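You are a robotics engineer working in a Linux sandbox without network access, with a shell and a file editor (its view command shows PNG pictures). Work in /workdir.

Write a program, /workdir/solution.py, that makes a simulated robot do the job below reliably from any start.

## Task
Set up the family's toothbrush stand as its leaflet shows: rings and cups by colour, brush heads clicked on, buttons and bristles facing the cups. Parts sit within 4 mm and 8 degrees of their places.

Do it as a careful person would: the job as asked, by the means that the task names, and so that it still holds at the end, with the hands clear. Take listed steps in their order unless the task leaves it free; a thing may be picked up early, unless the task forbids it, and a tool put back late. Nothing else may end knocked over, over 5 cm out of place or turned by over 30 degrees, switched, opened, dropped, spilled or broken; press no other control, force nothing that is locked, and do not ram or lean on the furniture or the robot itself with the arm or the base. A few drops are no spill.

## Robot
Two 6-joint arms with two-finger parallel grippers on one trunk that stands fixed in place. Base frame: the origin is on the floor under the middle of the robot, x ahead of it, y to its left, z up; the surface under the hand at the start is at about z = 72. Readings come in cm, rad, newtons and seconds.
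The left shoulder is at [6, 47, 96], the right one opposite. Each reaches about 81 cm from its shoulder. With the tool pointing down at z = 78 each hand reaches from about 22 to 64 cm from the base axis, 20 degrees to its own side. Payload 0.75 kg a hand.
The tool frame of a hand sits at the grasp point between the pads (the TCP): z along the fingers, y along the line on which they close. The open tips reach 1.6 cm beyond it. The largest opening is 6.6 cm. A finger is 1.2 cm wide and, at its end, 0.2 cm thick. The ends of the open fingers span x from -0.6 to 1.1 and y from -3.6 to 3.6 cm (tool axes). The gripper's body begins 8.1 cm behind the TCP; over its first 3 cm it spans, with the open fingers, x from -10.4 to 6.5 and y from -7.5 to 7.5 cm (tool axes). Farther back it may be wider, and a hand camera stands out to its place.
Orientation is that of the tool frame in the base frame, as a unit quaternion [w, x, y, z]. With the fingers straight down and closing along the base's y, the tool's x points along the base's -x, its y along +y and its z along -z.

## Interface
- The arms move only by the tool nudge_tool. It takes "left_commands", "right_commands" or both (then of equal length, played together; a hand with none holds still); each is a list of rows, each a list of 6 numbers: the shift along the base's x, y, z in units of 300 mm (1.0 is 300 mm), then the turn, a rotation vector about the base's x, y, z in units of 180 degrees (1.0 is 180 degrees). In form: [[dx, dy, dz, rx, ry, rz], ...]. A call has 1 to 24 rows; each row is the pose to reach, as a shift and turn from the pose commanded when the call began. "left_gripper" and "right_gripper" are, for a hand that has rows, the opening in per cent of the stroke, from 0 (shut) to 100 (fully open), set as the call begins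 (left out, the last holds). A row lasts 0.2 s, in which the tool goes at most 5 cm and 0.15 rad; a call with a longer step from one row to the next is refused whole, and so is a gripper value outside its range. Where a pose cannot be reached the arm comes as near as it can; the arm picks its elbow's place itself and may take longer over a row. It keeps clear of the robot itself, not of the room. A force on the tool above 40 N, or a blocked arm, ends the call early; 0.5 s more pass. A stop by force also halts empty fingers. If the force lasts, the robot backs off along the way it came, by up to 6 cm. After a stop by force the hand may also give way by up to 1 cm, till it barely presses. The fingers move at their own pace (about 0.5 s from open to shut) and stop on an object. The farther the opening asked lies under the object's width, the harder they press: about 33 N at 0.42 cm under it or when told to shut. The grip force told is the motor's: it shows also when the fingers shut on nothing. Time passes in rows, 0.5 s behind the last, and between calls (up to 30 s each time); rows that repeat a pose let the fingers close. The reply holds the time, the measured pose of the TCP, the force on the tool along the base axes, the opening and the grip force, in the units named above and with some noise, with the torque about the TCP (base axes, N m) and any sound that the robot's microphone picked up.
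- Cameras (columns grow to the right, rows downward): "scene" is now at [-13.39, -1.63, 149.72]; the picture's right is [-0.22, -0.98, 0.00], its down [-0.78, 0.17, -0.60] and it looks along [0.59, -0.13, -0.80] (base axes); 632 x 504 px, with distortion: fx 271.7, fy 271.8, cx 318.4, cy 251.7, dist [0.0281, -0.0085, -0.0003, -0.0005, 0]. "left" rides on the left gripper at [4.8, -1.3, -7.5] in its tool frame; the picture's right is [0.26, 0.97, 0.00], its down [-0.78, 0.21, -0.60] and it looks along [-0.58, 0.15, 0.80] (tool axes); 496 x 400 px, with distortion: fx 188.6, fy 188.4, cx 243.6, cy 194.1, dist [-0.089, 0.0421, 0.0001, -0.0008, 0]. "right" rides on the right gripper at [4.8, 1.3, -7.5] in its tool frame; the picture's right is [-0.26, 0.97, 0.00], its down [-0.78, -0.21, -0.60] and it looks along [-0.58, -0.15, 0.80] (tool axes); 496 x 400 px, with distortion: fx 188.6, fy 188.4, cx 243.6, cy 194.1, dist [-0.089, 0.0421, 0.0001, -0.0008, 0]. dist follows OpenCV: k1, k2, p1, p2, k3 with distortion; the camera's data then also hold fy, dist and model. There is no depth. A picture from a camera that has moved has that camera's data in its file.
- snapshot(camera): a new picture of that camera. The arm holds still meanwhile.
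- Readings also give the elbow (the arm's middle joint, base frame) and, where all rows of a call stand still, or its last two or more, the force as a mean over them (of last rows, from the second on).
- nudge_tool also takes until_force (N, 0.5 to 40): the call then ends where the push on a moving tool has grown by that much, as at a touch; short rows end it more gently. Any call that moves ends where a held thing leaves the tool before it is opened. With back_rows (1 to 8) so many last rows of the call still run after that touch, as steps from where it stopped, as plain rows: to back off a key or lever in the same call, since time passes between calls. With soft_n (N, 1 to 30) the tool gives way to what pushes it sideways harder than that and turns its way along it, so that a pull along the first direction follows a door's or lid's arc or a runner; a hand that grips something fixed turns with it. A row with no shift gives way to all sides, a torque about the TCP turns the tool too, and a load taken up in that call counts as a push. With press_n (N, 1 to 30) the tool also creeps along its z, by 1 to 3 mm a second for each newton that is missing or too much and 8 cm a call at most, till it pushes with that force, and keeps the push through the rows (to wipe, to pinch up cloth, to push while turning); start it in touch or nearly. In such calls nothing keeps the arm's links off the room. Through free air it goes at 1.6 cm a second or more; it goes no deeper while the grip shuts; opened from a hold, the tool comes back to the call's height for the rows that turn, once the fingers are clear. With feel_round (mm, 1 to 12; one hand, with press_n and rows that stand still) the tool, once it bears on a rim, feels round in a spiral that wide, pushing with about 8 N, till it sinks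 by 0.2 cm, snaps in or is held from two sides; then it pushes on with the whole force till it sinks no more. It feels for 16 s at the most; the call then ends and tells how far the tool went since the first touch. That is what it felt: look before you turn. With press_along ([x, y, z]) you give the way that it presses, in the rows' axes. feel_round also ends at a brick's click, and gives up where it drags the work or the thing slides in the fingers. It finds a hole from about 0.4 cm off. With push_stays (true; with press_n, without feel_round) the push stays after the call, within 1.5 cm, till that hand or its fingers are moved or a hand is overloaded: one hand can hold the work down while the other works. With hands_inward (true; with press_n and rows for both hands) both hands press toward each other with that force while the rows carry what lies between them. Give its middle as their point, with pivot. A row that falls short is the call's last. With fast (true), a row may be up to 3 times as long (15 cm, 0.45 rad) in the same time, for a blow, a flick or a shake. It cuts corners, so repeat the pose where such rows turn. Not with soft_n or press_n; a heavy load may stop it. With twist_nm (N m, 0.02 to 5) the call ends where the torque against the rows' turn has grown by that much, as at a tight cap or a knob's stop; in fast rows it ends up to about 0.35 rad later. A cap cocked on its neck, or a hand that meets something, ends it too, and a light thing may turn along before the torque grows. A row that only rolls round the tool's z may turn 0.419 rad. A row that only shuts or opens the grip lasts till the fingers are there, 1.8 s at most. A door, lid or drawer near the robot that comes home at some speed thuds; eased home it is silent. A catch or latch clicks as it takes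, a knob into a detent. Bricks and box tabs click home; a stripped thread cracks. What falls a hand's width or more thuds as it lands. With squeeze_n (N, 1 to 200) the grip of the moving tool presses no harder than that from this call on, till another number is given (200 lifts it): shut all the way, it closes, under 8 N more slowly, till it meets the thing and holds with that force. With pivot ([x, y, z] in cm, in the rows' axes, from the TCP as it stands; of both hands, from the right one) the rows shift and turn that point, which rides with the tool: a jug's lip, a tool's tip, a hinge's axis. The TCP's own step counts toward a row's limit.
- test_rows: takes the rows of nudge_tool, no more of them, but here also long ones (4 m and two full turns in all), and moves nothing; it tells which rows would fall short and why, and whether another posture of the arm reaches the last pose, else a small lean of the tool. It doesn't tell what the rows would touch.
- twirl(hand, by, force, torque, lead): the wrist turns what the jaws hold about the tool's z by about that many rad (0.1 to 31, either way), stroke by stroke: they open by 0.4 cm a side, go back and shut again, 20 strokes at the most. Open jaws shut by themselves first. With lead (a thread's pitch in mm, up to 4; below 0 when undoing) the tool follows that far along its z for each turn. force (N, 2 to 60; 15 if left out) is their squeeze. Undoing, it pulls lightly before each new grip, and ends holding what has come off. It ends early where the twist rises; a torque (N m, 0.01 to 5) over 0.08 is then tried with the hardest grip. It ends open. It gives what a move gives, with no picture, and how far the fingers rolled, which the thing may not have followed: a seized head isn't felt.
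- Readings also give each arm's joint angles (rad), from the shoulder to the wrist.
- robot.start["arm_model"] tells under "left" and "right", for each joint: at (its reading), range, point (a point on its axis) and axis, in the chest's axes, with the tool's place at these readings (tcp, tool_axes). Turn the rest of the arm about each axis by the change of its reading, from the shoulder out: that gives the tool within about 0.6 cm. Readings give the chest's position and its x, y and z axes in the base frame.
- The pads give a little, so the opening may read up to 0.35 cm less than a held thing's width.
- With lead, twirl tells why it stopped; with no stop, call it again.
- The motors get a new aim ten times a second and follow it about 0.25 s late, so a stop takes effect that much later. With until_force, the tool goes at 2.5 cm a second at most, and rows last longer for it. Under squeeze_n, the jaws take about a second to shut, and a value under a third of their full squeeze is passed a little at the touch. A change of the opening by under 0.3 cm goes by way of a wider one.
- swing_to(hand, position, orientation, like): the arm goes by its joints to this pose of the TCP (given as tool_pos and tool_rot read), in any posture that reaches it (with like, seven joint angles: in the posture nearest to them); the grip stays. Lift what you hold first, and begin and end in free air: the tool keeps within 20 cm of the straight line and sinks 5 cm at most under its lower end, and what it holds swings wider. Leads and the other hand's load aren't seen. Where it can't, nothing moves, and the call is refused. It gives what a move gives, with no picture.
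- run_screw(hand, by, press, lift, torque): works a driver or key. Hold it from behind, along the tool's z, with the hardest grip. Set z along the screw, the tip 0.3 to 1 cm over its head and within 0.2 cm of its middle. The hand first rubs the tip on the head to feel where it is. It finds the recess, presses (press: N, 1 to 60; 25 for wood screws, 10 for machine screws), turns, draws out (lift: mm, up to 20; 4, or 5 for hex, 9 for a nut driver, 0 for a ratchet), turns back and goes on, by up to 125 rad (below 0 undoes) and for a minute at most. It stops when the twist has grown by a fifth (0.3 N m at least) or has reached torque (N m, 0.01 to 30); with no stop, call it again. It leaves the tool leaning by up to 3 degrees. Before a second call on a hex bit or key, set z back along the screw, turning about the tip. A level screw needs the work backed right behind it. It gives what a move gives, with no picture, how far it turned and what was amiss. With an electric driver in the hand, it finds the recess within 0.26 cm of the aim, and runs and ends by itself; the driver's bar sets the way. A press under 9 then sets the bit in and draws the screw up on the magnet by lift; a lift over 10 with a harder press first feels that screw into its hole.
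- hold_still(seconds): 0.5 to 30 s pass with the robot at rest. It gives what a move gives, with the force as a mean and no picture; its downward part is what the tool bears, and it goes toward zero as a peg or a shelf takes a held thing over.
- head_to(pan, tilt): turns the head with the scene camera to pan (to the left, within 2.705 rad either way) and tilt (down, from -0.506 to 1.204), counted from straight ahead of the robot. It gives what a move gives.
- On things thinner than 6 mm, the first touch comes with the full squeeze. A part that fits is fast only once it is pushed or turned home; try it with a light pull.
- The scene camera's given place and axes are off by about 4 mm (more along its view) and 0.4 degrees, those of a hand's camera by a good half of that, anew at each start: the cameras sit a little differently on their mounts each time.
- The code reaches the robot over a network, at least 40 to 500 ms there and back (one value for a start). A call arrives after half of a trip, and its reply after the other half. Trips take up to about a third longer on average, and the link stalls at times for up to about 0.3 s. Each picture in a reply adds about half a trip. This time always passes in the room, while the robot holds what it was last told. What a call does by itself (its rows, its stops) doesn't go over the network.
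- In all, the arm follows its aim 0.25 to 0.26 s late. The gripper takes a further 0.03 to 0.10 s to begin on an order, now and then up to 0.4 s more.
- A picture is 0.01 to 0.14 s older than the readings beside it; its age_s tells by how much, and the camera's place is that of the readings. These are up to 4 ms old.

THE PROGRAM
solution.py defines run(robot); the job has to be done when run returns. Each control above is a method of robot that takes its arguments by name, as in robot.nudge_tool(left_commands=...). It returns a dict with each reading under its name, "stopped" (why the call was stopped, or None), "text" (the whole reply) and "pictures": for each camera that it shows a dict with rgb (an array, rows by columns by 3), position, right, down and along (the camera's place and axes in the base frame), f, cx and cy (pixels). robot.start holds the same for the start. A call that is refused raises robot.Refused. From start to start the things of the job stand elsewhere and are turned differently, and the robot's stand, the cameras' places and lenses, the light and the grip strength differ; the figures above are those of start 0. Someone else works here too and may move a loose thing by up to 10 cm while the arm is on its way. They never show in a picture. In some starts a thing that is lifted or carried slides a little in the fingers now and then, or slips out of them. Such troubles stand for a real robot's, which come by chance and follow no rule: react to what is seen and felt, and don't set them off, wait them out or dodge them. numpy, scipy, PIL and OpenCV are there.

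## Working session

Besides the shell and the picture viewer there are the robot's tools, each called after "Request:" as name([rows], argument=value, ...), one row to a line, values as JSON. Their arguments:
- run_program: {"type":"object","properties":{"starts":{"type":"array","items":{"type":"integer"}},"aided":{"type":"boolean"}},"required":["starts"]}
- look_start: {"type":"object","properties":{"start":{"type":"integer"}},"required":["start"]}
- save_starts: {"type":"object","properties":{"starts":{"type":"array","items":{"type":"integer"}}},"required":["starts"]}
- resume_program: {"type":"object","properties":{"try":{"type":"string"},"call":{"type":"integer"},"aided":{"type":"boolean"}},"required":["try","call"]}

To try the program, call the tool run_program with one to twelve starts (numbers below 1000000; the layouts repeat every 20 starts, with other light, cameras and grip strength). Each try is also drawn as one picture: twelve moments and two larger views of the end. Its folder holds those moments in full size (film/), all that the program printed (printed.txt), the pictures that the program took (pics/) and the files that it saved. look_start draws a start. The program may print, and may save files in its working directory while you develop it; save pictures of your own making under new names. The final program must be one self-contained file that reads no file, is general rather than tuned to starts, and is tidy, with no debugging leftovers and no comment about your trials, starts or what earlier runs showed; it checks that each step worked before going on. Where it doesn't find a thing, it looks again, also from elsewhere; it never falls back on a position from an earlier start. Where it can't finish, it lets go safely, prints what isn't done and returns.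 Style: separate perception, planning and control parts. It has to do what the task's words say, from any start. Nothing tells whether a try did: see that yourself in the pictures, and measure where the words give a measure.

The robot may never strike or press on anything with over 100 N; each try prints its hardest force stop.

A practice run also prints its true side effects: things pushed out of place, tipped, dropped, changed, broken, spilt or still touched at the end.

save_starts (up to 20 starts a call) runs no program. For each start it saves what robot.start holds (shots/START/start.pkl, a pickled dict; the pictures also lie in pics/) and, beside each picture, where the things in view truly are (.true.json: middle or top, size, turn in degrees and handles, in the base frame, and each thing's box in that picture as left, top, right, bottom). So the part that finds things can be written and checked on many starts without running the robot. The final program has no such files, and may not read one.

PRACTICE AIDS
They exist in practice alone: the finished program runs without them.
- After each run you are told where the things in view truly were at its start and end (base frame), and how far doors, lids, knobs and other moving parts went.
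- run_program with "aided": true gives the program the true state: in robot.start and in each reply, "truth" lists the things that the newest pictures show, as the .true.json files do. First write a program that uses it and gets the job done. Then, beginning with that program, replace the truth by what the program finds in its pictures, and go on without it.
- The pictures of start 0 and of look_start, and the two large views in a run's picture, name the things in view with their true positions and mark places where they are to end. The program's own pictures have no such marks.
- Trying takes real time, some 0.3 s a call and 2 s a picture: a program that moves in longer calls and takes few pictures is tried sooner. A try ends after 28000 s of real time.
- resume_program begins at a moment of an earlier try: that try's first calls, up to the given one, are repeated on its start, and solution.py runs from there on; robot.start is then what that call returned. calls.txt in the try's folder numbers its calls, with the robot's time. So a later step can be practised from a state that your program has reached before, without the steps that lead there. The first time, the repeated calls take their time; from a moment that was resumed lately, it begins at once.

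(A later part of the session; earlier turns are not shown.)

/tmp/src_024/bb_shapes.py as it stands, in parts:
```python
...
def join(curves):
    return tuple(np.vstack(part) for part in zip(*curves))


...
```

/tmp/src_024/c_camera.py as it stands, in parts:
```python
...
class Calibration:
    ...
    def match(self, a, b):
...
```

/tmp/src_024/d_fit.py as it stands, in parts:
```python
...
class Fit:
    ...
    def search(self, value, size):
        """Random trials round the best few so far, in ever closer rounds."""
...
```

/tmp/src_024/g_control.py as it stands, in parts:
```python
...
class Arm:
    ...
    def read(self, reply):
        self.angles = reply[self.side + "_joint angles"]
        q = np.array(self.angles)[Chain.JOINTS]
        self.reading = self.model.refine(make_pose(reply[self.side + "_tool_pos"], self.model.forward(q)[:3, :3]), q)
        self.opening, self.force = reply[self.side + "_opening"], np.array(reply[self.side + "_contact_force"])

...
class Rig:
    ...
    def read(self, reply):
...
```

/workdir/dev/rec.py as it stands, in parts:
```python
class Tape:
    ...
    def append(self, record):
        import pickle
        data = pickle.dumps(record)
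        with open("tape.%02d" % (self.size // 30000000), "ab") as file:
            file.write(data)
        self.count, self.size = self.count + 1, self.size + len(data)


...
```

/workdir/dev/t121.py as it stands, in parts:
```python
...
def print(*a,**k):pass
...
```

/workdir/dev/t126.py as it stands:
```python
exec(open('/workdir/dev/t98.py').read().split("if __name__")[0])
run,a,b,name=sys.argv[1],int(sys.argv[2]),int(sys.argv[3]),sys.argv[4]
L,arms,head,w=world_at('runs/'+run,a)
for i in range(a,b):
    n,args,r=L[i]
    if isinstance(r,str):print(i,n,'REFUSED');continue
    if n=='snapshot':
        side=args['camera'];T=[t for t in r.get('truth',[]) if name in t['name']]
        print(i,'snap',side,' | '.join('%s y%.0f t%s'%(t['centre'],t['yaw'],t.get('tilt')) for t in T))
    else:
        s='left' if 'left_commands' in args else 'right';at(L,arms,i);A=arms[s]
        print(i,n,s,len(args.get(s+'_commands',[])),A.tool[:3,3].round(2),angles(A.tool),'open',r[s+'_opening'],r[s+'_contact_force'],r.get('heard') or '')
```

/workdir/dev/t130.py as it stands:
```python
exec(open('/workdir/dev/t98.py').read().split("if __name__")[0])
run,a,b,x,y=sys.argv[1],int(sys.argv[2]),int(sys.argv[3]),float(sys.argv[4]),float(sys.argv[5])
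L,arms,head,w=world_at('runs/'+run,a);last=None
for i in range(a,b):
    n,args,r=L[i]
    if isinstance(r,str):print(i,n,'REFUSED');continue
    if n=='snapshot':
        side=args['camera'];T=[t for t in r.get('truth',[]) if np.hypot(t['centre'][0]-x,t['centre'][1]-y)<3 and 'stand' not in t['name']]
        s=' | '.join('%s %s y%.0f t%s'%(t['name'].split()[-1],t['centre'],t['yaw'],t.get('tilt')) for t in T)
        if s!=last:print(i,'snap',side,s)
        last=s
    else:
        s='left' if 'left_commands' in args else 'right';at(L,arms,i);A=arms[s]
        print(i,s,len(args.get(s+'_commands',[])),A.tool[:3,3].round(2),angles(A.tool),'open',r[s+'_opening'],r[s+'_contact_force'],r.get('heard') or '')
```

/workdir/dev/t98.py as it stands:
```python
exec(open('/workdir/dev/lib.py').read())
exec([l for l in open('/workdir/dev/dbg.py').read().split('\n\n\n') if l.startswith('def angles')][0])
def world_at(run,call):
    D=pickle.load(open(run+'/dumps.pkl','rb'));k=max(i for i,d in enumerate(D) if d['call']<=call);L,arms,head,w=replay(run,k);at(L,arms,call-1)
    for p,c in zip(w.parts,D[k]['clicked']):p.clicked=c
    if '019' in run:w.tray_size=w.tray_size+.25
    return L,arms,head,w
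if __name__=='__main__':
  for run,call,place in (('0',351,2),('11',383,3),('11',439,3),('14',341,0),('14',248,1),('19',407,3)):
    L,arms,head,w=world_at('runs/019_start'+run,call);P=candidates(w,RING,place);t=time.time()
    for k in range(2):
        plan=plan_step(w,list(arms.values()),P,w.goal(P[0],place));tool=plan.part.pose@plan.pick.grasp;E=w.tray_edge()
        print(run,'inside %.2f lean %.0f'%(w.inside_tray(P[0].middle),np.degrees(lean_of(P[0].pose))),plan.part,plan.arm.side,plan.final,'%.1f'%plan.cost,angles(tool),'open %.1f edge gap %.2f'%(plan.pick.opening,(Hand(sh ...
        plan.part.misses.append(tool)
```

```bash
cd /workdir; cat > dev/t131.py <<'E'
import re,glob,sys
rows=[]
for f in sorted(glob.glob('runs/02[0-9]_*/log.txt')):
    L=open(f).read().split('\n');kind=None
    for i,l in enumerate(L):
        if re.match(r'^(\w+ )?(handle|ring|head|tube|cup) \d',l) or l.startswith('adjust'):kind=l
        if l.startswith('   down') and kind.startswith('head'):
            d=[float(x) for x in re.search(r'\[(.*?)\]',l)[1].split()];P=[];j=i+1;snap='snap' in L[i-1] or 'snap' in L[i-2]
            while L[j].startswith(('   press','   SOUND')):
                if 'press' in L[j]:P.append((int(L[j].split()[1]),[float(x) for x in re.search(r'\[(.*?)\]',L[j])[1].split()],L[j].endswith('True')))
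                j+=1
            s8=[-(d[2]+p[1][2]) for p in P if p[0]==8]
            rows.append((s8[0] if s8 else 99,f[5:17],l.split()[-1],d,' '.join('%d:%.1f%s'%(p[0],-(d[2]+p[1][2]),'*'*p[2]) for p in P),bool(P and P[-1][2]) or snap))
rows.sort();print(len(rows),sum(r[-1] for r in rows))
for k,r in enumerate(rows):
    if k<14 or not r[-1] or k%8==0:print(*r[1:])
E
python3 dev/t131.py
```

```text
199 133
024_start140 573 [0.1, 0.4, 2.6] 4:-1.0 8:0.9 False
024_start143 444 [0.8, 0.5, 1.4] 4:1.7 8:2.1 12:3.7 15:7.4* True
020_start26/ 877 [0.4, -2.4, 1.9] 4:1.0 8:2.3 12:7.1* True
022_start104 532 [3.5, -2.6, 2.8] 4:-1.7 8:2.9 12:4.4 15:8.7* True
020_start35/ 936 [0.6, -1.9, 2.4] 4:0.6 8:3.1 12:4.7 15:8.3* True
022_start114 545 [-1.1, -1.2, 1.4] 4:0.4 8:3.1 12:8.3* True
022_start108 662 [0.5, -0.9, 2.5] 4:-0.7 8:3.2 12:5.4 15:9.5* True
022_start109 687 [2.8, 2.7, 1.7] 4:2.0 8:3.2 12:8.6* True
022_start114 666 [1.5, 0.4, 1.8] 4:-0.5 8:3.2 12:4.9 15:8.4* True
023_start126 563 [0.9, -2.4, 1.5] 4:1.3 8:3.2 12:5.3 15:8.9* True
023_start121 635 [2.1, 3.3, 1.8] 4:-0.8 8:3.3 12:4.9 15:8.8* True
022_start109 554 [0.4, 0.6, 0.9] 4:2.1 8:3.3 12:8.2* True
023_start126 513 [0.4, -0.6, 2.4] 4:-0.5 8:3.3 12:4.6 15:9.0* True
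022_start115 696 [0.6, -1.8, 2.7] 4:1.5 8:3.4 12:8.0* True
022_start108 463 [2.4, -0.4, 1.2] 4:1.5 8:3.5 12:5.2 15:8.8* True
024_start137 640 [0.7, -2.0, 2.5] 4:-0.5 8:3.6 12:5.1 15:8.9* True
023_start133 626 [0.4, -1.1, 1.6] 4:1.5 8:3.6 12:5.1 15:8.8* True
023_start130 821 [-0.4, 0.8, 1.4] 4:-0.0 8:3.8 12:5.1 15:8.9* True
024_start143 634 [0.1, 0.5, -0.0] 4:0.6 8:4.1 12:5.7 15:9.6* True
020_start29/ 624 [0.1, -0.7, 1.3] 4:2.5 8:4.3 12:9.0* True
022_start111 683 [1.6, -0.5, 0.6] 4:1.6 8:4.3 12:5.5 15:10.0* True
024_start144 648 [-1.5, -1.7, -1.4] 4:3.3 8:4.5 12:9.4* True
024_start147 520 [-0.2, -1.6, -2.4] 4:4.2 8:4.8 12:9.3* True
024_start137 487 [1.1, 1.7, 0.4] 4:2.6 8:4.9 12:9.2* True
024_start151 602 [0.5, -1.6, 1.4] 4:2.4 8:4.9 12:5.6 15:9.5* True
024_start137 694 [1.0, 1.2, -0.5] 4:3.0 8:5.1 12:9.0* True
022_start103 627 [2.7, -0.1, -0.3] 4:3.4 8:5.4 12:9.1* True
020_start29/ 790 [0.9, -1.0, -1.1] 4:4.4 8:5.9 12:10.4* True
022_start119 778 [4.3, 0.9, 3.9] 4:-3.5 8:6.5 12:7.0 15:7.5 18:8.7 22:9.5 False
020_start33/ 772 [-0.5, 0.3, -1.4] 4:6.2 8:14.0 12:21.2 15:28.7 17:31.8 False
020_start30/ 901 [-2.6, -1.0, 1.1] 4:4.8 8:14.9 12:23.2 15:28.9 17:35.3 False
020_start30/ 1010 [-0.1, -0.5, -0.4] 4:6.1 8:15.0 12:25.0 15:32.7 17:36.4 False
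020_start33/ 817 [-1.9, 1.1, -1.5] 4:6.8 8:15.6 12:22.1 15:28.8 17:34.2 False
020_start30/ 1429 [0.4, -1.8, 1.2] 4:6.5 8:15.9 12:25.0 15:32.0 17:37.1 False
020_start30/ 1399 [0.1, 0.6, 0.1] 4:6.6 8:16.4 12:27.9 15:33.8 17:40.8 False
020_start33/ 802 [-2.8, 0.5, -3.4] 4:8.3 8:16.6 12:25.3 15:31.0 17:35.3 False
020_start33/ 787 [-1.7, 0.8, -3.2] 4:7.6 8:16.6 12:24.3 15:31.1 17:33.7 False
020_start30/ 1025 [0.0, -1.2, 0.7] 4:8.1 8:17.0 12:26.0 15:36.6 17:38.1 False
020_start30/ 995 [-1.0, -0.2, -1.2] 4:8.7 8:17.3 12:29.2 15:35.6 17:41.2 False
020_start33/ 847 [-0.6, 2.9, -1.5] 4:8.8 8:17.4 12:23.1 15:30.7 17:32.9 False
020_start30/ 1384 [-3.1, -2.1, -1.6] 4:10.0 8:18.0 12:32.1 15:35.2 17:40.9 False
020_start30/ 934 [-3.3, -0.0, -1.5] 4:9.2 8:18.7 12:27.0 15:34.5 17:37.6 False
020_start30/ 1254 [-4.4, 0.6, -3.5] 4:12.2 8:18.8 12:28.7 15:36.3 17:41.4 False
020_start30/ 886 [-3.8, 1.6, -2.9] 4:9.0 8:18.8 12:26.9 15:38.1 17:41.9 False
020_start30/ 919 [-5.0, -1.1, -2.5] 4:9.9 8:19.1 12:27.6 15:37.7 17:43.3 False
020_start30/ 1171 [-3.4, 1.1, -3.3] 4:7.1 8:19.8 12:26.6 15:36.7 17:43.1 False
020_start33/ 832 [-3.2, 2.6, -2.5] 4:9.6 8:20.0 12:26.5 15:30.9 17:34.8 False
020_start30/ 980 [-1.1, -0.1, -3.3] 4:10.0 8:20.2 12:29.5 15:38.3 17:41.5 False
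020_start30/ 1272 [-0.1, -0.4, -1.3] 4:10.0 8:20.3 12:31.3 15:35.7 17:40.4 False
020_start30/ 868 [-0.5, -0.5, -4.3] 4:15.2 8:20.9 12:35.2 15:37.8 17:46.1 False
020_start30/ 1369 [-1.8, -1.8, -2.5] 4:10.1 8:21.5 12:31.3 15:35.9 17:40.8 False
020_start30/ 965 [-1.9, -0.7, -3.8] 4:13.6 8:21.8 12:34.0 15:38.4 17:46.0 False
020_start30/ 1287 [-2.4, -0.4, -0.2] 4:8.0 8:21.9 12:30.6 15:34.5 17:37.9 False
020_start30/ 1354 [-4.2, 2.4, -5.1] 4:13.4 8:22.6 12:32.8 15:41.2 17:48.6 False
020_start30/ 1414 [-2.9, -0.3, -6.1] 4:15.9 8:23.7 12:32.7 15:40.3 17:45.3 False
020_start30/ 1221 [-5.7, 1.8, -6.4] 4:14.4 8:24.1 12:34.1 15:42.3 17:50.1 False
020_start30/ 1147 [-4.2, 3.0, -7.7] 4:16.2 8:24.5 12:36.1 15:40.9 17:48.1 False
020_start30/ 852 [-3.4, -0.1, -5.3] 4:14.7 8:25.1 12:33.2 15:40.9 17:46.4 False
020_start30/ 1114 [-1.2, -0.7, -2.3] 4:11.4 8:25.4 12:31.4 15:39.5 17:40.8 False
020_start30/ 1236 [-2.4, 1.0, -6.8] 4:18.2 8:25.8 12:37.3 15:41.5 17:47.2 False
020_start30/ 1129 [-2.5, 0.7, -4.1] 4:14.6 8:26.8 12:33.2 15:38.3 17:46.3 False
020_start23/ 538 [1.0, -1.5, 0.8]  False
020_start23/ 682 [-0.3, 1.7, 1.1]  False
020_start26/ 523 [1.2, -0.0, -0.0]  False
020_start26/ 658 [2.6, -3.7, 1.8]  False
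020_start26/ 807 [-1.2, 1.5, -0.0]  False
020_start26/ 960 [0.9, 0.8, 1.3]  False
020_start29/ 1132 [3.3, -1.9, 4.0]  False
020_start29/ 547 [1.6, 1.9, 2.7]  False
020_start29/ 712 [-0.1, -0.2, 1.8]  False
020_start29/ 844 [0.0, -0.7, -2.4]  False
020_start30/ 485 [0.5, -2.3, 0.6]  False
020_start30/ 561 [1.1, -1.4, 6.6]  False
020_start31/ 583 [0.1, 0.7, -2.8]  False
020_start31/ 631 [-2.7, 2.5, -4.1]  False
020_start31/ 872 [-1.1, 1.1, -3.3]  False
020_start31/ 989 [2.2, -0.4, -2.3]  False
020_start32/ 524 [-1.3, 0.5, -2.8]  False
020_start32/ 752 [-1.7, 2.9, -3.3]  False
020_start33/ 645 [-1.2, 1.1, -4.0]  False
020_start34/ 484 [-0.2, -0.8, -3.9]  False
020_start35/ 645 [0.2, 0.9, 0.3]  False
020_start35/ 849 [0.8, -2.2, 0.9]  False
020_start35/ 995 [-1.5, 0.4, -0.6]  False
020_start36/ 702 [-0.0, -0.6, -0.6]  False
020_start37/ 1006 [2.4, -2.5, 3.6]  False
020_start37/ 1087 [0.7, 0.1, -1.0]  False
020_start37/ 996 [1.9, -1.3, 4.7]  False
020_start38/ 423 [0.5, 0.5, -0.7]  False
020_start38/ 620 [1.7, -0.2, 0.2]  False
020_start38/ 792 [0.1, 1.9, -4.1]  False
020_start38/ 955 [-2.7, 1.4, -3.3]  False
024_start140 854 [-0.6, -0.5, 0.5]  False
```

```bash
cd /workdir; export OMP_NUM_THREADS=1 OPENBLAS_NUM_THREADS=1; n=$(grep -n "Setback" runs/024_start147/log.txt | cut -d: -f1); sed -n "$((n-75)),$((n+22))p" runs/024_start147/log.txt | grep -v "roll" | cut -c1-150
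```

```text
   seat head 0.63 mark 0.90 n 181 fronts 2 aside 0.13 above -0.29 lean 2.3 turn -0.6 1014.3 589
   study 0.58 mark 0.83 views 2 [ 0.02  0.14 -0.05] yaw 167.0 -> 171.8 1021.9 593
head 3 right final 2.9 h2 t50 h9 t50 1021.9 593
   seen 0.46 n 64 [-0.07 -0.04 -0.03] lean 0.1 1043.9 606
   at grasp [0.  0.3 0.5]
   gripped 1.25 1.38 [-0.4  0.3  0.2] 610
   held 0.80 n 32 spread 0.08 [-0.08  0.06  0.08] [-0.1 -1.7  0.1] 1.21  0.80 0.80
   held 0.74 n 32 spread 0.08 [ 0.03 -0.02 -0.01] [ 0.1  0.5 -0.1] 1.21  0.74 0.74
   goal fit 0.57 n 209 spread 0.07 [-0.09  0.21 -0.07] [array([ 0.,  0., -0.]), array([-0.11, -0.01,  0.09])] False
   held 0.65 n 79 spread 0.04 [0.01 0.01 0.03] [-0.4  2.3  0.4] 1.21  0.65 0.65
   hover aside 0.39 above -0.13 lean 2.1 turn -1.8 1069.7 620
   goal fit 0.57 n 220 spread 0.07 [-0.17  0.14 -0.01] [array([-0.,  0., -0.]), array([-0.02,  0.02,  0.14])] False
   held 0.55 n 78 spread 0.04 [ 0.04  0.01 -0.06] [ 0.   0.6 -0. ] 1.21  0.55 0.56
   hover aside 0.08 above -0.46 lean 1.1 turn -0.2 1072.0 623
   goal fit 0.57 n 219 spread 0.03 [-0.16  0.21 -0.03] [array([-0.  ,  0.  , -0.01]), array([ 0.  , -0.  ,  0.01])] True
   held 0.62 n 78 spread 0.04 [-0.01 -0.    0.  ] [ 0.1 -0.5 -0.1] 1.21  0.62 0.62
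   hover aside 0.17 above -0.20 lean 0.8 turn 0.6 1074.2 626
   glide 0.75 [ 1.1 -3.3  0.7] [ 3.2  2.4 -1.8]
   glide 0.5 [-1.  -0.8  5.3] [-3.7 -5.6  0.1]
   glide 0.25 [ 0.9 -0.4  2.7] [-5.9 -5.7  1. ]
   glide 0 [0.9 1.7 0.7] [ 0.8 -1.1  2.1]
   again [0.  0.9 6. ] [1.4 0.7 3.1]
   goal fit 0.57 n 214 spread 0.03 [-0.13  0.2   0.  ] [array([-0.01,  0.  , -0.01]), array([ 0.  , -0.  ,  0.01])] True
   held 0.62 n 78 spread 0.04 [-0.01 -0.02 -0.01] [ 0.2  0.3 -0.2] 1.21  0.62 0.62
   hover aside 0.31 above 0.12 lean 0.1 turn 0.5 1084.0 635
   goal fit 0.60 n 202 spread 0.03 [-0.17  0.23 -0.09] [array([-0., -0.,  0.]), array([ 0.,  0., -0.])] True
   held 0.63 n 79 spread 0.04 [0.01 0.03 0.04] [-0.1 -0.7  0.2] 1.21  0.63 0.63
   hover aside 0.07 above -0.10 lean 0.5 turn -1.0 1086.0 638
   glide 0.75 [-0.7 -1.2  3.5] [-0.6  0.6 -0.8]
   glide 0.5 [ 0.6 -0.8  8. ] [-5.5 -6.   0.9]
   glide 0.25 [ 2.2 -1.4  2.8] [-3.4 -3.6  1.7]
   glide 0 [ 4.2 -0.9 -0.1] [-3.5 -4.4  4.2]
   goal fit 0.59 n 215 spread 0.07 [-0.1   0.22 -0.02] [array([-0.,  0., -0.]), array([-0.1 ,  0.01,  0.15])] False
   held 0.60 n 79 spread 0.04 [-0.01 -0.    0.02] [-0.   0.2  0. ] 1.21  0.60 0.60
   hover aside 0.12 above -0.09 lean 0.2 turn -1.4 1094.7 646
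   glide 0.75 [ 0.1 -3.3  3.4] [-3.8 -4.  -0.2]
   glide 0.5 [ 1.1 -2.2  5.4] [-6.5 -6.5  0.6]
   glide 0.25 [1.  0.3 0.4] [-6.5 -6.   1.6]
   glide 0 [ 0.4  2.7 -0.3] [1.5 0.8 2.2]
   again [0.4 2.8 7.8] [-2.9 -4.6  5.2]
   goal fit 0.58 n 216 spread 0.03 [-0.13  0.2   0.02] [array([-0.  ,  0.  , -0.01]), array([ 0.  , -0.  ,  0.01])] True
   held 0.64 n 78 spread 0.04 [ 0.   -0.01 -0.05] [ 0.   0.5 -0. ] 1.21  0.64 0.64
   hover aside 0.19 above -0.09 lean 0.5 turn 0.5 1104.6 655
   glide 0.75 [ 4.  -2.7  1.9] [ 6.   4.8 -0.9]
   glide 0.5 [-1.6  1.5  2.1] [ 5.5  5.  -0.9]
   glide 0.25 [-2.   1.7  4.4] [ 3.8  2.9 -0.1]
   glide 0 [-0.9  2.5  1.4] [0.6 0.5 1.7]
   again [-1.2  2.3  7.6] [1.5 0.8 3. ]
   goal fit 0.56 n 216 spread 0.03 [-0.15  0.2   0.  ] [array([-0.  ,  0.  , -0.01]), array([ 0.  , -0.  ,  0.01])] True
   held 0.60 n 79 spread 0.04 [-0.01 -0.01  0.03] [ 0.1 -0.2 -0.1] 1.21  0.60 0.59
   hover aside 0.04 above 0.03 lean 0.1 turn -1.2 1114.1 664
   glide 0.75 [-2.1  1.   9.6] [-7.4 -5.7  1.3]
   glide 0.5 [-0.5  1.8  0.4] [-6.3 -4.3  0.8]
   glide 0.25 [0.4 0.6 3.5] [-2.3 -2.6  1.8]
   glide 0 [ 2.7  0.9 -0.1] [-0.4 -0.1  3.9]
   again [3.1 0.7 8.1] [-5.  -4.2  6.7]
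   goal fit 0.57 n 215 spread 0.03 [-0.13  0.23  0.01] [array([-0.  ,  0.  , -0.01]), array([ 0.  , -0.  ,  0.01])] True
   held 0.59 n 78 spread 0.04 [0.   0.01 0.03] [-0.1  0.2  0.1] 1.21  0.59 0.59
   hover aside 0.05 above -0.08 lean 0.2 turn -0.1 1124.2 673
   glide 0.75 [ 3.5 -2.8 -3.8] [ 8.   6.5 -1.7]
   glide 0.5 [-0.2  0.2 -0.8] [ 6.8  6.4 -2.3]
   glide 0.25 [-0.7 -1.5  1.9] [ 2.3  1.9 -1.9]
   glide 0 [-0.5  1.6  7.9] [-3.6 -4.3  1.5]
   again [-0.6  2.2 15.5] [2.1 1.1 1.2]
Setback: the head doesn't go into its place.
   at 1133.7 680
   held 0.78 n 32 spread 0.08 [-0.04  0.   -0.04] [ 0.3 -3.  -0.4] 1.21  0.78 0.77
   held 0.82 n 32 spread 0.08 [ 0.   -0.01 -0.02] [ 0.   0.7 -0. ] 1.21  0.82 0.83
   goal fit 0.53 n 213 spread 0.07 [-0.09  0.23 -0.1 ] [array([ 0.,  0., -0.]), array([-0.09, -0.08,  0.08])] False
   held 0.51 n 79 spread 0.05 [-0.04 -0.02  0.23] [-0.4  1.4  0.4] 1.21  0.51 0.51
   hover aside 0.57 above 0.19 lean 1.1 turn 0.2 1151.2 690
   goal fit 0.53 n 222 spread 0.03 [-0.14  0.19 -0.  ] [array([-0., -0., -0.]), array([0., 0., 0.])] True
   held 0.64 n 77 spread 0.04 [ 0.07  0.02 -0.16] [-0.1  1.9  0.1] 1.21  0.64 0.64
   hover aside 0.09 above -0.46 lean 2.1 turn -0.4 1153.6 693
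   goal fit 0.54 n 216 spread 0.03 [-0.16  0.21  0.01] [array([-0., -0., -0.]), array([0., 0., 0.])] True
   held 0.64 n 77 spread 0.04 [-0.01  0.01  0.01] [-0.  -0.7  0. ] 1.21  0.64 0.64
   hover aside 0.21 above -0.40 lean 0.7 turn 0.3 1156.0 696
   goal fit 0.55 n 217 spread 0.03 [-0.19  0.19 -0.06] [array([ 0., -0.,  0.]), array([-0.,  0., -0.])] True
   held 0.61 n 77 spread 0.04 [ 0.01 -0.02  0.03] [ 0.1  0.2 -0.1] 1.21  0.61 0.61
   hover aside 0.10 above -0.07 lean 0.1 turn 0.1 1158.3 699
   glide 0.75 [-1.  -0.8  3.2] [-0.2  0.1 -1.8]
```

```bash
cd /workdir; export OMP_NUM_THREADS=1 OPENBLAS_NUM_THREADS=1; python3 dev/t130.py 024_start147 618 712 62.1 -6.3 | cut -c1-150; n=$(grep -n "Setback" runs/024_start147/log.txt | cut -d: -f1); sed -n "$((n+22)),$((n+40))p" runs/024_start147/log.txt | cut -c1-150
```

```text
618 snap right handle [62.1, -6.3, 80.7] y-92 t0 | ring [62.1, -6.2, 85.7] y-77 t0
620 right 7 [62.31 -6.45 91.37] h16 t50 open 1.21 [-1.2, -2.2, -1.4] 
623 right 6 [62.33 -6.41 91.64] h16 t52 open 1.21 [6.6, 6.9, -1.8] 
626 right 2 [62.32 -6.55 91.46] h16 t52 open 1.21 [3.2, 2.4, -1.8] 
627 right 2 [62.15 -6.19 91.67] h16 t52 open 1.21 [-3.7, -5.6, 0.1] 
628 right 2 [62.37 -6.03 91.16] h16 t52 open 1.21 [-5.9, -5.7, 1.0] 
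629 right 4 [62.39 -5.73 90.7 ] h16 t53 open 1.21 [0.8, -1.1, 2.1] 
630 right 2 [62.37 -5.75 90.39] h16 t53 open 1.21 [1.4, 0.7, 3.1] 
631 right 7 [62.23 -5.76 91.67] h16 t53 open 1.21 [-0.4, -0.6, -0.2] 
632 right 7 [62.16 -6.08 91.91] h16 t51 open 1.21 [5.7, 5.6, -1.0] 
635 right 5 [62.17 -6.39 91.7 ] h15 t51 open 1.21 [3.5, 2.7, -1.9] 
638 right 2 [62.14 -6.39 91.7 ] h15 t51 open 1.21 [-0.6, 0.6, -0.8] 
639 right 2 [62.3  -6.24 91.9 ] h15 t52 open 1.21 [-5.5, -6.0, 0.9] 
640 right 2 [62.48 -6.18 91.13] h15 t52 open 1.21 [-3.4, -3.6, 1.7] 
641 right 4 [62.69 -6.03 90.59] h15 t53 open 1.21 [-3.5, -4.4, 4.2] 
642 right 7 [62.77 -5.96 91.76] h15 t53 open 1.21 [7.1, 6.5, -0.7] 
643 right 7 [62.33 -6.5  91.72] h16 t51 open 1.21 [3.1, 2.4, 0.1] 
646 right 2 [62.35 -6.49 91.77] h16 t51 open 1.21 [-3.8, -4.0, -0.2] 
647 right 2 [62.48 -6.27 91.71] h16 t51 open 1.21 [-6.5, -6.5, 0.6] 
648 right 2 [62.5  -5.9  90.96] h16 t51 open 1.21 [-6.5, -6.0, 1.6] 
649 right 4 [62.46 -5.56 90.64] h16 t52 open 1.21 [1.5, 0.8, 2.2] 
650 right 2 [62.53 -5.5  90.6 ] h16 t52 open 1.21 [-2.9, -4.6, 5.2] 
651 right 7 [62.54 -5.48 91.98] h16 t52 open 1.21 [-1.6, -1.3, -1.0] 
652 right 7 [62.36 -6.53 91.72] h17 t51 open 1.21 [0.3, 0.2, -2.2] 
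655 right 2 [62.34 -6.63 91.62] h17 t51 open 1.21 [6.0, 4.8, -0.9] 
656 right 2 [61.82 -6.09 91.39] h17 t51 open 1.21 [5.5, 5.0, -0.9] 
657 right 2 [61.81 -5.97 91.37] h17 t51 open 1.21 [3.8, 2.9, -0.1] 
658 right 4 [61.94 -5.78 90.82] h17 t52 open 1.21 [0.6, 0.5, 1.7] 
659 right 2 [61.98 -5.76 90.58] h17 t52 open 1.21 [1.5, 0.8, 3.0] 
660 right 7 [61.97 -5.77 91.86] h17 t52 open 1.21 [1.9, 3.4, -1.1] 
661 right 6 [62.2  -6.4  91.87] h17 t51 open 1.21 [1.1, 1.2, -1.1] 
664 right 2 [62.4  -6.23 92.38] h17 t52 open 1.21 [-7.4, -5.7, 1.3] 
665 right 2 [62.6  -6.03 91.21] h17 t52 open 1.21 [-6.3, -4.3, 0.8] 
666 right 2 [62.72 -6.04 91.27] h17 t52 open 1.21 [-2.3, -2.6, 1.8] 
667 right 4 [62.96 -5.9  90.66] h17 t53 open 1.21 [-0.4, -0.1, 3.9] 
668 right 2 [63.06 -5.88 90.62] h17 t53 open 1.21 [-5.0, -4.2, 6.7] 
669 right 7 [63.07 -5.79 91.79] h17 t53 open 1.21 [6.9, 6.9, -0.8] 
670 right 7 [62.23 -6.4  91.75] h18 t51 open 1.21 [-0.1, -0.4, -1.2] 
673 right 2 [62.   -6.69 91.07] h18 t51 open 1.21 [8.0, 6.5, -1.7] 
674 right 2 [61.67 -6.28 91.11] h18 t51 open 1.21 [6.8, 6.4, -2.3] 
675 right 2 [61.65 -6.31 91.14] h18 t51 open 1.21 [2.3, 1.9, -1.9] 
676 right 4 [61.68 -5.92 91.49] h18 t52 open 1.21 [-3.6, -4.3, 1.5] 
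677 right 2 [61.73 -5.81 91.39] h18 t52 open 1.21 [2.1, 1.1, 1.2] 
678 right 5 [61.75 -5.76 91.79] h18 t52 open 1.21 [4.4, 3.6, -1.6] 
679 right 8 [62.27 -6.39 92.01] h18 t52 open 1.21 [2.9, 2.8, -0.2] 
680 right 7 [62.28 -6.4  92.02] h18 t52 open 1.21 [3.5, 3.0, -0.4] 
681 left 20 [ 30.04  41.94 100.04] h-35 t10 open 6.61 [1.6, 0.6, 1.8] 
683 right 5 [62.29 -6.38 92.74] h18 t52 open 1.21 [0.6, 0.5, -0.3] 
684 right 6 [62.45 -6.61 93.73] h18 t49 open 1.21 [-6.0, -4.6, -0.7] 
686 right 8 [62.66 -6.72 92.03] h18 t50 open 1.21 [3.3, 3.0, 0.6] 
687 left 21 [ 54.43  12.98 101.54] h-62 t49 open 6.61 [0.9, 0.1, 0.1] 
690 right 7 [62.16 -6.5  91.39] h18 t50 open 1.21 [1.2, 0.8, -1.0] 
693 right 7 [62.3  -6.45 91.47] h18 t52 open 1.21 [5.5, 4.5, -0.9] 
696 right 6 [62.05 -6.35 91.79] h18 t52 open 1.21 [4.4, 5.4, -1.4] 
699 right 2 [62.   -6.36 91.74] h18 t52 open 1.21 [-0.2, 0.1, -1.8] 
700 right 2 [62.12 -6.3  91.86] h18 t52 open 1.21 [-5.7, -5.3, 1.6] 
701 right 2 [62.33 -6.18 91.04] h18 t52 open 1.21 [-5.1, -7.1, 0.7] 
702 right 4 [62.32 -5.88 90.16] h18 t53 open 1.21 [-2.3, -2.6, 2.2] 
703 right 7 [62.28 -5.97 89.84] h18 t53 open 1.21 [3.8, 4.4, -0.4] 
704 right 3 [62.21 -6.09 89.58] h18 t53 open 1.21 [1.9, 2.7, 5.3] 
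705 right 3 [62.09 -6.15 89.4 ] h17 t52 open 1.21 [-3.8, -3.1, 7.9] 
706 right 3 [61.93 -6.18 89.01] h18 t52 open 1.21 [1.7, 0.9, 10.1] snap
707 right 5 [61.93 -6.17 88.98] h17 t52 open 1.21 [6.7, 5.7, -2.5] 
708 right 3 [61.85 -6.25 88.88] h17 t51 open 3.79 [1.3, 1.2, -2.2] 
709 right 9 [58.25 -7.4  92.16] h17 t52 open 3.79 [4.2, 4.3, 0.3] 
710 snap right handle [62.1, -6.3, 80.7] y-93 t0 | ring [62.1, -6.3, 85.7] y-78 t0
   glide 0.75 [-1.  -0.8  3.2] [-0.2  0.1 -1.8]
   glide 0.5 [-0.  -1.4  6.9] [-5.7 -5.3  1.6]
   glide 0.25 [ 1.7 -1.4  1.3] [-5.1 -7.1  0.7]
   glide 0 [ 1.4  0.5 -5. ] [-2.3 -2.6  2.2]
   down [ 0.4 -0.9  0.3] [ 3.8  4.4 -0.4] 1165.3 704
   press 4 [-0.7 -1.4 -2.6] [1.9 2.7 5.3] [ 0.  0.  6. -9.  1.  5.] False
   press 8 [-2.3 -1.9 -4.5] [-3.8 -3.1  7.9] [ 1.  1.  5.  6. 10.  1.] False
   SOUND snap
   press 12 [-4.  -2.2 -8.4] [ 1.7  0.9 10.1] [ 1.  0. 19.  3. -1.  3.] True
   goal fit 0.47 n 198 spread 0.13 [ 0.14  0.1  -0.02] [array([0.07, 0.  , 0.07]), array([ 0.06,  0.01, -0.1 ]), array([-0.04,  0.06,  0.02])] None
   socket [-0.1  -0.05 -0.01]
   seat handle 0.53 mark 0.92 n 386 fronts 2 aside 0.07 above 0.17 lean 1.2 turn -3.5 1192.9 722
   goal fit 0.54 n 389 spread 0.03 [-0.12  0.15  0.08] [array([0., 0., 0.]), array([-0., -0., -0.]), array([-0.  , -0.01,  0.  ]), array([ 0.,  0., -0
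   seat yellow ring 0.60 mark 0.00 n 245 fronts 2 aside 0.05 above -0.05 lean 2.1 turn 0.0 1192.9 722
   goal fit 0.55 n 389 spread 0.03 [-0.13  0.16  0.08] [array([0., 0., 0.]), array([-0.  , -0.  , -0.01]), array([-0.  , -0.01,  0.  ]), array([ 0.,  
   seat head 0.61 mark 0.86 n 258 fronts 2 aside 0.05 above -0.14 lean 0.6 turn -5.2 1192.9 722
orange tube 0 right staged 10.3 h-25 t25 h91 t25 1192.9 722
   seen 0.63 n 125 [ 0.1   0.07 -0.01] lean 0.3 1208.3 730
   at grasp [-0.5 -0.1 -0.3]
```

```bash
cd /workdir; export OMP_NUM_THREADS=1 OPENBLAS_NUM_THREADS=1; n=$(grep -n "Setback" runs/024_start150/log.txt | tail -1| cut -d: -f1); sed -n "$((n-9)),$((n+1))p" runs/024_start150/log.txt | cut -c1-150; python3 dev/t126.py 024_start150 836 856 "blue rinsing"; sed -n 110,120p runs/024_start140/log.txt | cut -c1-150;  python3 dev/t126.py 024_start140 268 284 "green name"
```

```text
   goal fit 0.51 n 525 spread 0.12 [0.09 0.06 0.02] [array([0.11, 0.05, 0.01]), array([-0.05, -0.01,  0.  ])] None
   seat green cup 0.59 mark 0.00 n 318 fronts 0 aside 0.04 above -0.18 lean 1.1 turn 0.0 1635.8 827
blue cup 0 right staged 3.1 h130 t40 h80 t42 1635.8 827
   seen 0.43 n 184 [-0.11  0.18 -0.12] lean 0.9 1653.3 836
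   at grasp [ 0.2 -0.1  0.7]
   gripped 5.31 5.51 [ 0.2 -0.3  0.6] 839
   held 0.53 n 131 spread 0.03 [ 0.14 -0.06  0.17] [ 0.3  0.2 -0.3] 5.31  0.53 0.53
   held 0.55 n 131 spread 0.03 [-0.01  0.1  -0.05] [-0.5 -0.8  0.5] 5.31  0.55 0.55
   staged 0.32 [-0.01 -0.14 -0.11] 1690.0 852
Setback: the blue cup isn't seen where it was put.
   at 1690.0 852
836 nudge_tool right 10 [ 42.65 -23.88  81.19] h130 t41 open 6.59 [2.0, 0.1, -0.8] 
837 nudge_tool right 8 [ 41.87 -22.93  79.85] h130 t41 open 6.59 [-0.7, 0.2, -0.3] 
838 nudge_tool right 7 [ 41.87 -22.91  79.86] h130 t41 open 5.31 [0.5, -0.3, 0.9] 
839 nudge_tool right 10 [ 41.88 -22.86  83.12] h130 t41 open 5.31 [0.7, 0.0, -1.8] 
840 snap right [42.5, -23.4, 80.1] y-90 t1
841 nudge_tool right 9 [ 41.7  -22.91  91.78] h130 t41 open 5.31 [-0.4, -0.4, -0.4] 
842 nudge_tool right 13 [42.82 -1.57 89.07] h102 t27 open 5.31 [-6.0, -7.0, -0.5] 
843 nudge_tool right 16 [32.52 17.95 91.72] h80 t43 open 5.31 [-0.3, 1.5, -0.6] 
844 nudge_tool right 10 [32.31 17.58 82.36] h80 t42 open 5.31 [-1.0, 0.1, -0.2] 
845 snap right [33.0, 17.1, 79.5] y-140 t2
846 nudge_tool right 8 [32.63 17.83 80.61] h80 t41 open 5.31 [-0.6, -0.8, -0.5] 
847 nudge_tool right 7 [32.54 17.8  79.95] h80 t41 open 5.31 [-0.1, -2.6, -0.1] 
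848 nudge_tool right 5 [32.53 17.78 79.94] h80 t41 open 5.31 [-3.1, -5.5, 0.2] 
849 nudge_tool right 3 [32.57 17.84 80.04] h80 t42 open 6.62 [-1.2, -0.6, 0.3] 
850 nudge_tool right 12 [31.83 13.41 84.57] h80 t41 open 6.62 [-1.0, -0.6, -1.6] 
851 snap right [33.3, 17.3, 76.8] y-140 t0
852 nudge_tool right 14 [ 42.53 -13.74  96.78] h62 t28 open 6.62 [5.8, 4.6, 0.0] 
853 nudge_tool right 17 [ 30.02 -41.97 100.08] h35 t11 open 6.62 [-2.2, 0.8, 0.0] 
854 snap left [33.3, 17.3, 76.8] y-140 t0
855 snap right [33.3, 17.3, 76.8] y-140 t0
   socket [-0.07  0.03 -0.  ]
   seat handle 0.52 mark 0.90 n 531 fronts 2 aside 0.06 above -0.17 lean 0.3 turn 1.5 480.5 263
   goal fit 0.51 n 531 spread 0.02 [-0.09  0.05 -0.09] [array([ 0., -0.,  0.]), array([0., 0., 0.]), array([-0., -0., -0.]), array([-0.,  0., -0.])] T
   seat pink ring 0.61 mark 0.00 n 258 fronts 2 aside 0.03 above -0.07 lean 0.6 turn 0.0 480.5 263
green ring 2 right staged 6.6 h-160 t15 h10 t15 480.5 263
   seen 0.61 n 83 [-0.19 -0.17  0.02] lean 0.1 508.5 274
   farther [-0. -0. -0.]
   at grasp [ -2.7  -1.7 -10. ]
   gripped 4.19 2.32 [ -2.7  -1.7 -10. ] 278
Setback: the green ring wasn't gripped.
   at 521.5 280
268 snap right [26.7, -6.8, 72.4] y157 t0
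269 snap scene [26.7, -6.8, 72.4] y157 t0
270 nudge_tool right 9 [28.05 -5.49 78.34] h-160 t15 open 4.18 [3.5, 4.8, -1.3] 
271 nudge_tool right 5 [27.95 -6.16 78.35] h-160 t15 open 4.18 [0.9, 2.1, -2.1] 
272 snap right [26.7, -6.8, 72.4] y157 t0
273 snap scene [26.7, -6.8, 72.4] y157 t0
274 nudge_tool right 8 [26.94 -6.74 75.13] h-160 t15 open 4.18 [-2.1, -4.6, 0.4] 
275 nudge_tool right 7 [26.98 -6.63 74.8 ] h-160 t15 open 4.22 [-1.7, -4.8, 13.8] 
276 nudge_tool right 7 [26.97 -6.63 74.8 ] h-160 t15 open 4.22 [-2.3, -2.2, 13.7] 
277 nudge_tool right 7 [26.97 -6.63 74.81] h-160 t15 open 4.19 [-3.6, -6.2, 12.6] 
278 nudge_tool right 3 [26.97 -6.62 74.81] h-160 t15 open 4.19 [-3.3, -6.0, 13.0] 
279 nudge_tool right 9 [28.19 -6.14 79.4 ] h-160 t15 open 4.19 [2.4, 4.1, -0.8] 
280 nudge_tool right 7 [28.22 -6.21 85.23] h-160 t15 open 4.19 [1.3, 2.5, -0.8] 
281 nudge_tool right 17 [ 35.64 -24.97  96.71] h117 t7 open 4.19 [3.4, 2.5, -0.1] 
282 nudge_tool right 20 [ 29.9  -41.89 100.25] h35 t11 open 4.19 [0.1, 1.2, 1.1] 
283 nudge_tool right 3 [ 29.88 -41.92 100.24] h35 t11 open 6.56 [-1.5, -0.8, 0.0] 
```

```bash
cd /workdir; for r in runs/024_*; do python3 - $r <<'E'
import re,sys
T=open(sys.argv[1]+'/log.txt').read()
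blocks=re.split(r'^(?=(?:\w+ )?(?:handle|ring|head|tube|cup) \d (?:left|right) )',T,flags=re.M)[1:]
out=[]
for b in blocks:
    h=b.split('\n')[0].split();k=[x for x in h if x in('handle','ring','head','tube','cup')][0]
    if 'final' in h:out.append('%s%d'%(k[0].upper() if k=='head' else k[0],len(re.findall(r'glide 0.75',b)) if k!='ring' else len(re.findall('hover',b))))
print(sys.argv[1],' '.join(out))
E
done; grep -h "^adjust" runs/024_*/log.txt | cut -c1-70
```

```text
runs/024_start137 h3 h1 h1 h1 r1 r1 r2 r2 H1 H1 H1 H1 t1 c1 c1 c1 c1
runs/024_start138 h1 h1 h1 h1 r1 r2 r1 r1 H1 H1 H1 H1 t1 c1 c1 c1 c1
runs/024_start140 h1 h1 h1 h1 r1 r1 r1 r1 H1 H2 h0 h1 H1 H1 H1 H3 t1 c0 c1 c1 c1 c1
runs/024_start143 h1 h1 h1 h1 r2 r3 r1 r1 H2 H1 H3 H1 t1 c1 c1 c1 c1
runs/024_start144 h1 h1 h1 h1 r1 r2 r1 r2 H1 H1 H1 H1 t2 c1 c1 c1 c1
runs/024_start146 h1 h1 h1 h1 r2 r0 r2 r1 r1 H1 H1 H1 H1 t1 c1 c1 c1 c1
runs/024_start147 h1 h1 h1 h1 r3 r1 r1 r4 H1 H1 H1 H7 t1 c1 c1 c1 c3
runs/024_start150 h1 h1 h1 h1 r1 r2 r2 r2 H1 H1 H0 H1 H1 t1 c1 c1 c4 c1 c1
runs/024_start151 h1 h1 h1 h1 r1 r4 r1 r1 H1 H2 H1 H1 t1 c1 c1 c1 c1 c1 c1 c1
runs/024_start155 h1 h1 h1 h1 r1 r1 r1 r4 H1 H1 H1 H1 t2 c1 c1 c1 c1
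adjust head 1 left 2.2 by 4.3 h-17 t50 861.1 503
adjust head 2 right 0.4 by -3.1 h9 t42 981.7 579
adjust orange tube 0 right 8.9 by -4.2 h4 t58 1300.7 766
adjust head 2 right 0.4 by -2.5 h6 t42 1414.3 823
adjust head 2 right 1.7 by 4.4 h4 t50 983.9 503
adjust head 0 left 0.2 by -3.5 h1 t35 1120.1 577
adjust orange tube 0 left 6.9 by 4.6 h-4 t50 1310.5 733
adjust handle 1 left 2.3 by 5.5 h-25 t35 146.3 84
adjust handle 1 left 2.3 by -4.1 h-56 t35 191.9 110
adjust head 1 left 0.9 by 5.4 h-14 t42 1440.7 786
adjust handle 1 left 0.9 by 5.1 h-65 t35 150.7 87
adjust handle 1 left 0.9 by -4.1 h4 t35 194.7 111
adjust head 1 left 1.2 by -3.5 h-4 t42 827.8 443
adjust head 3 right 3.4 by 6.0 h9 t50 1150.5 628
```

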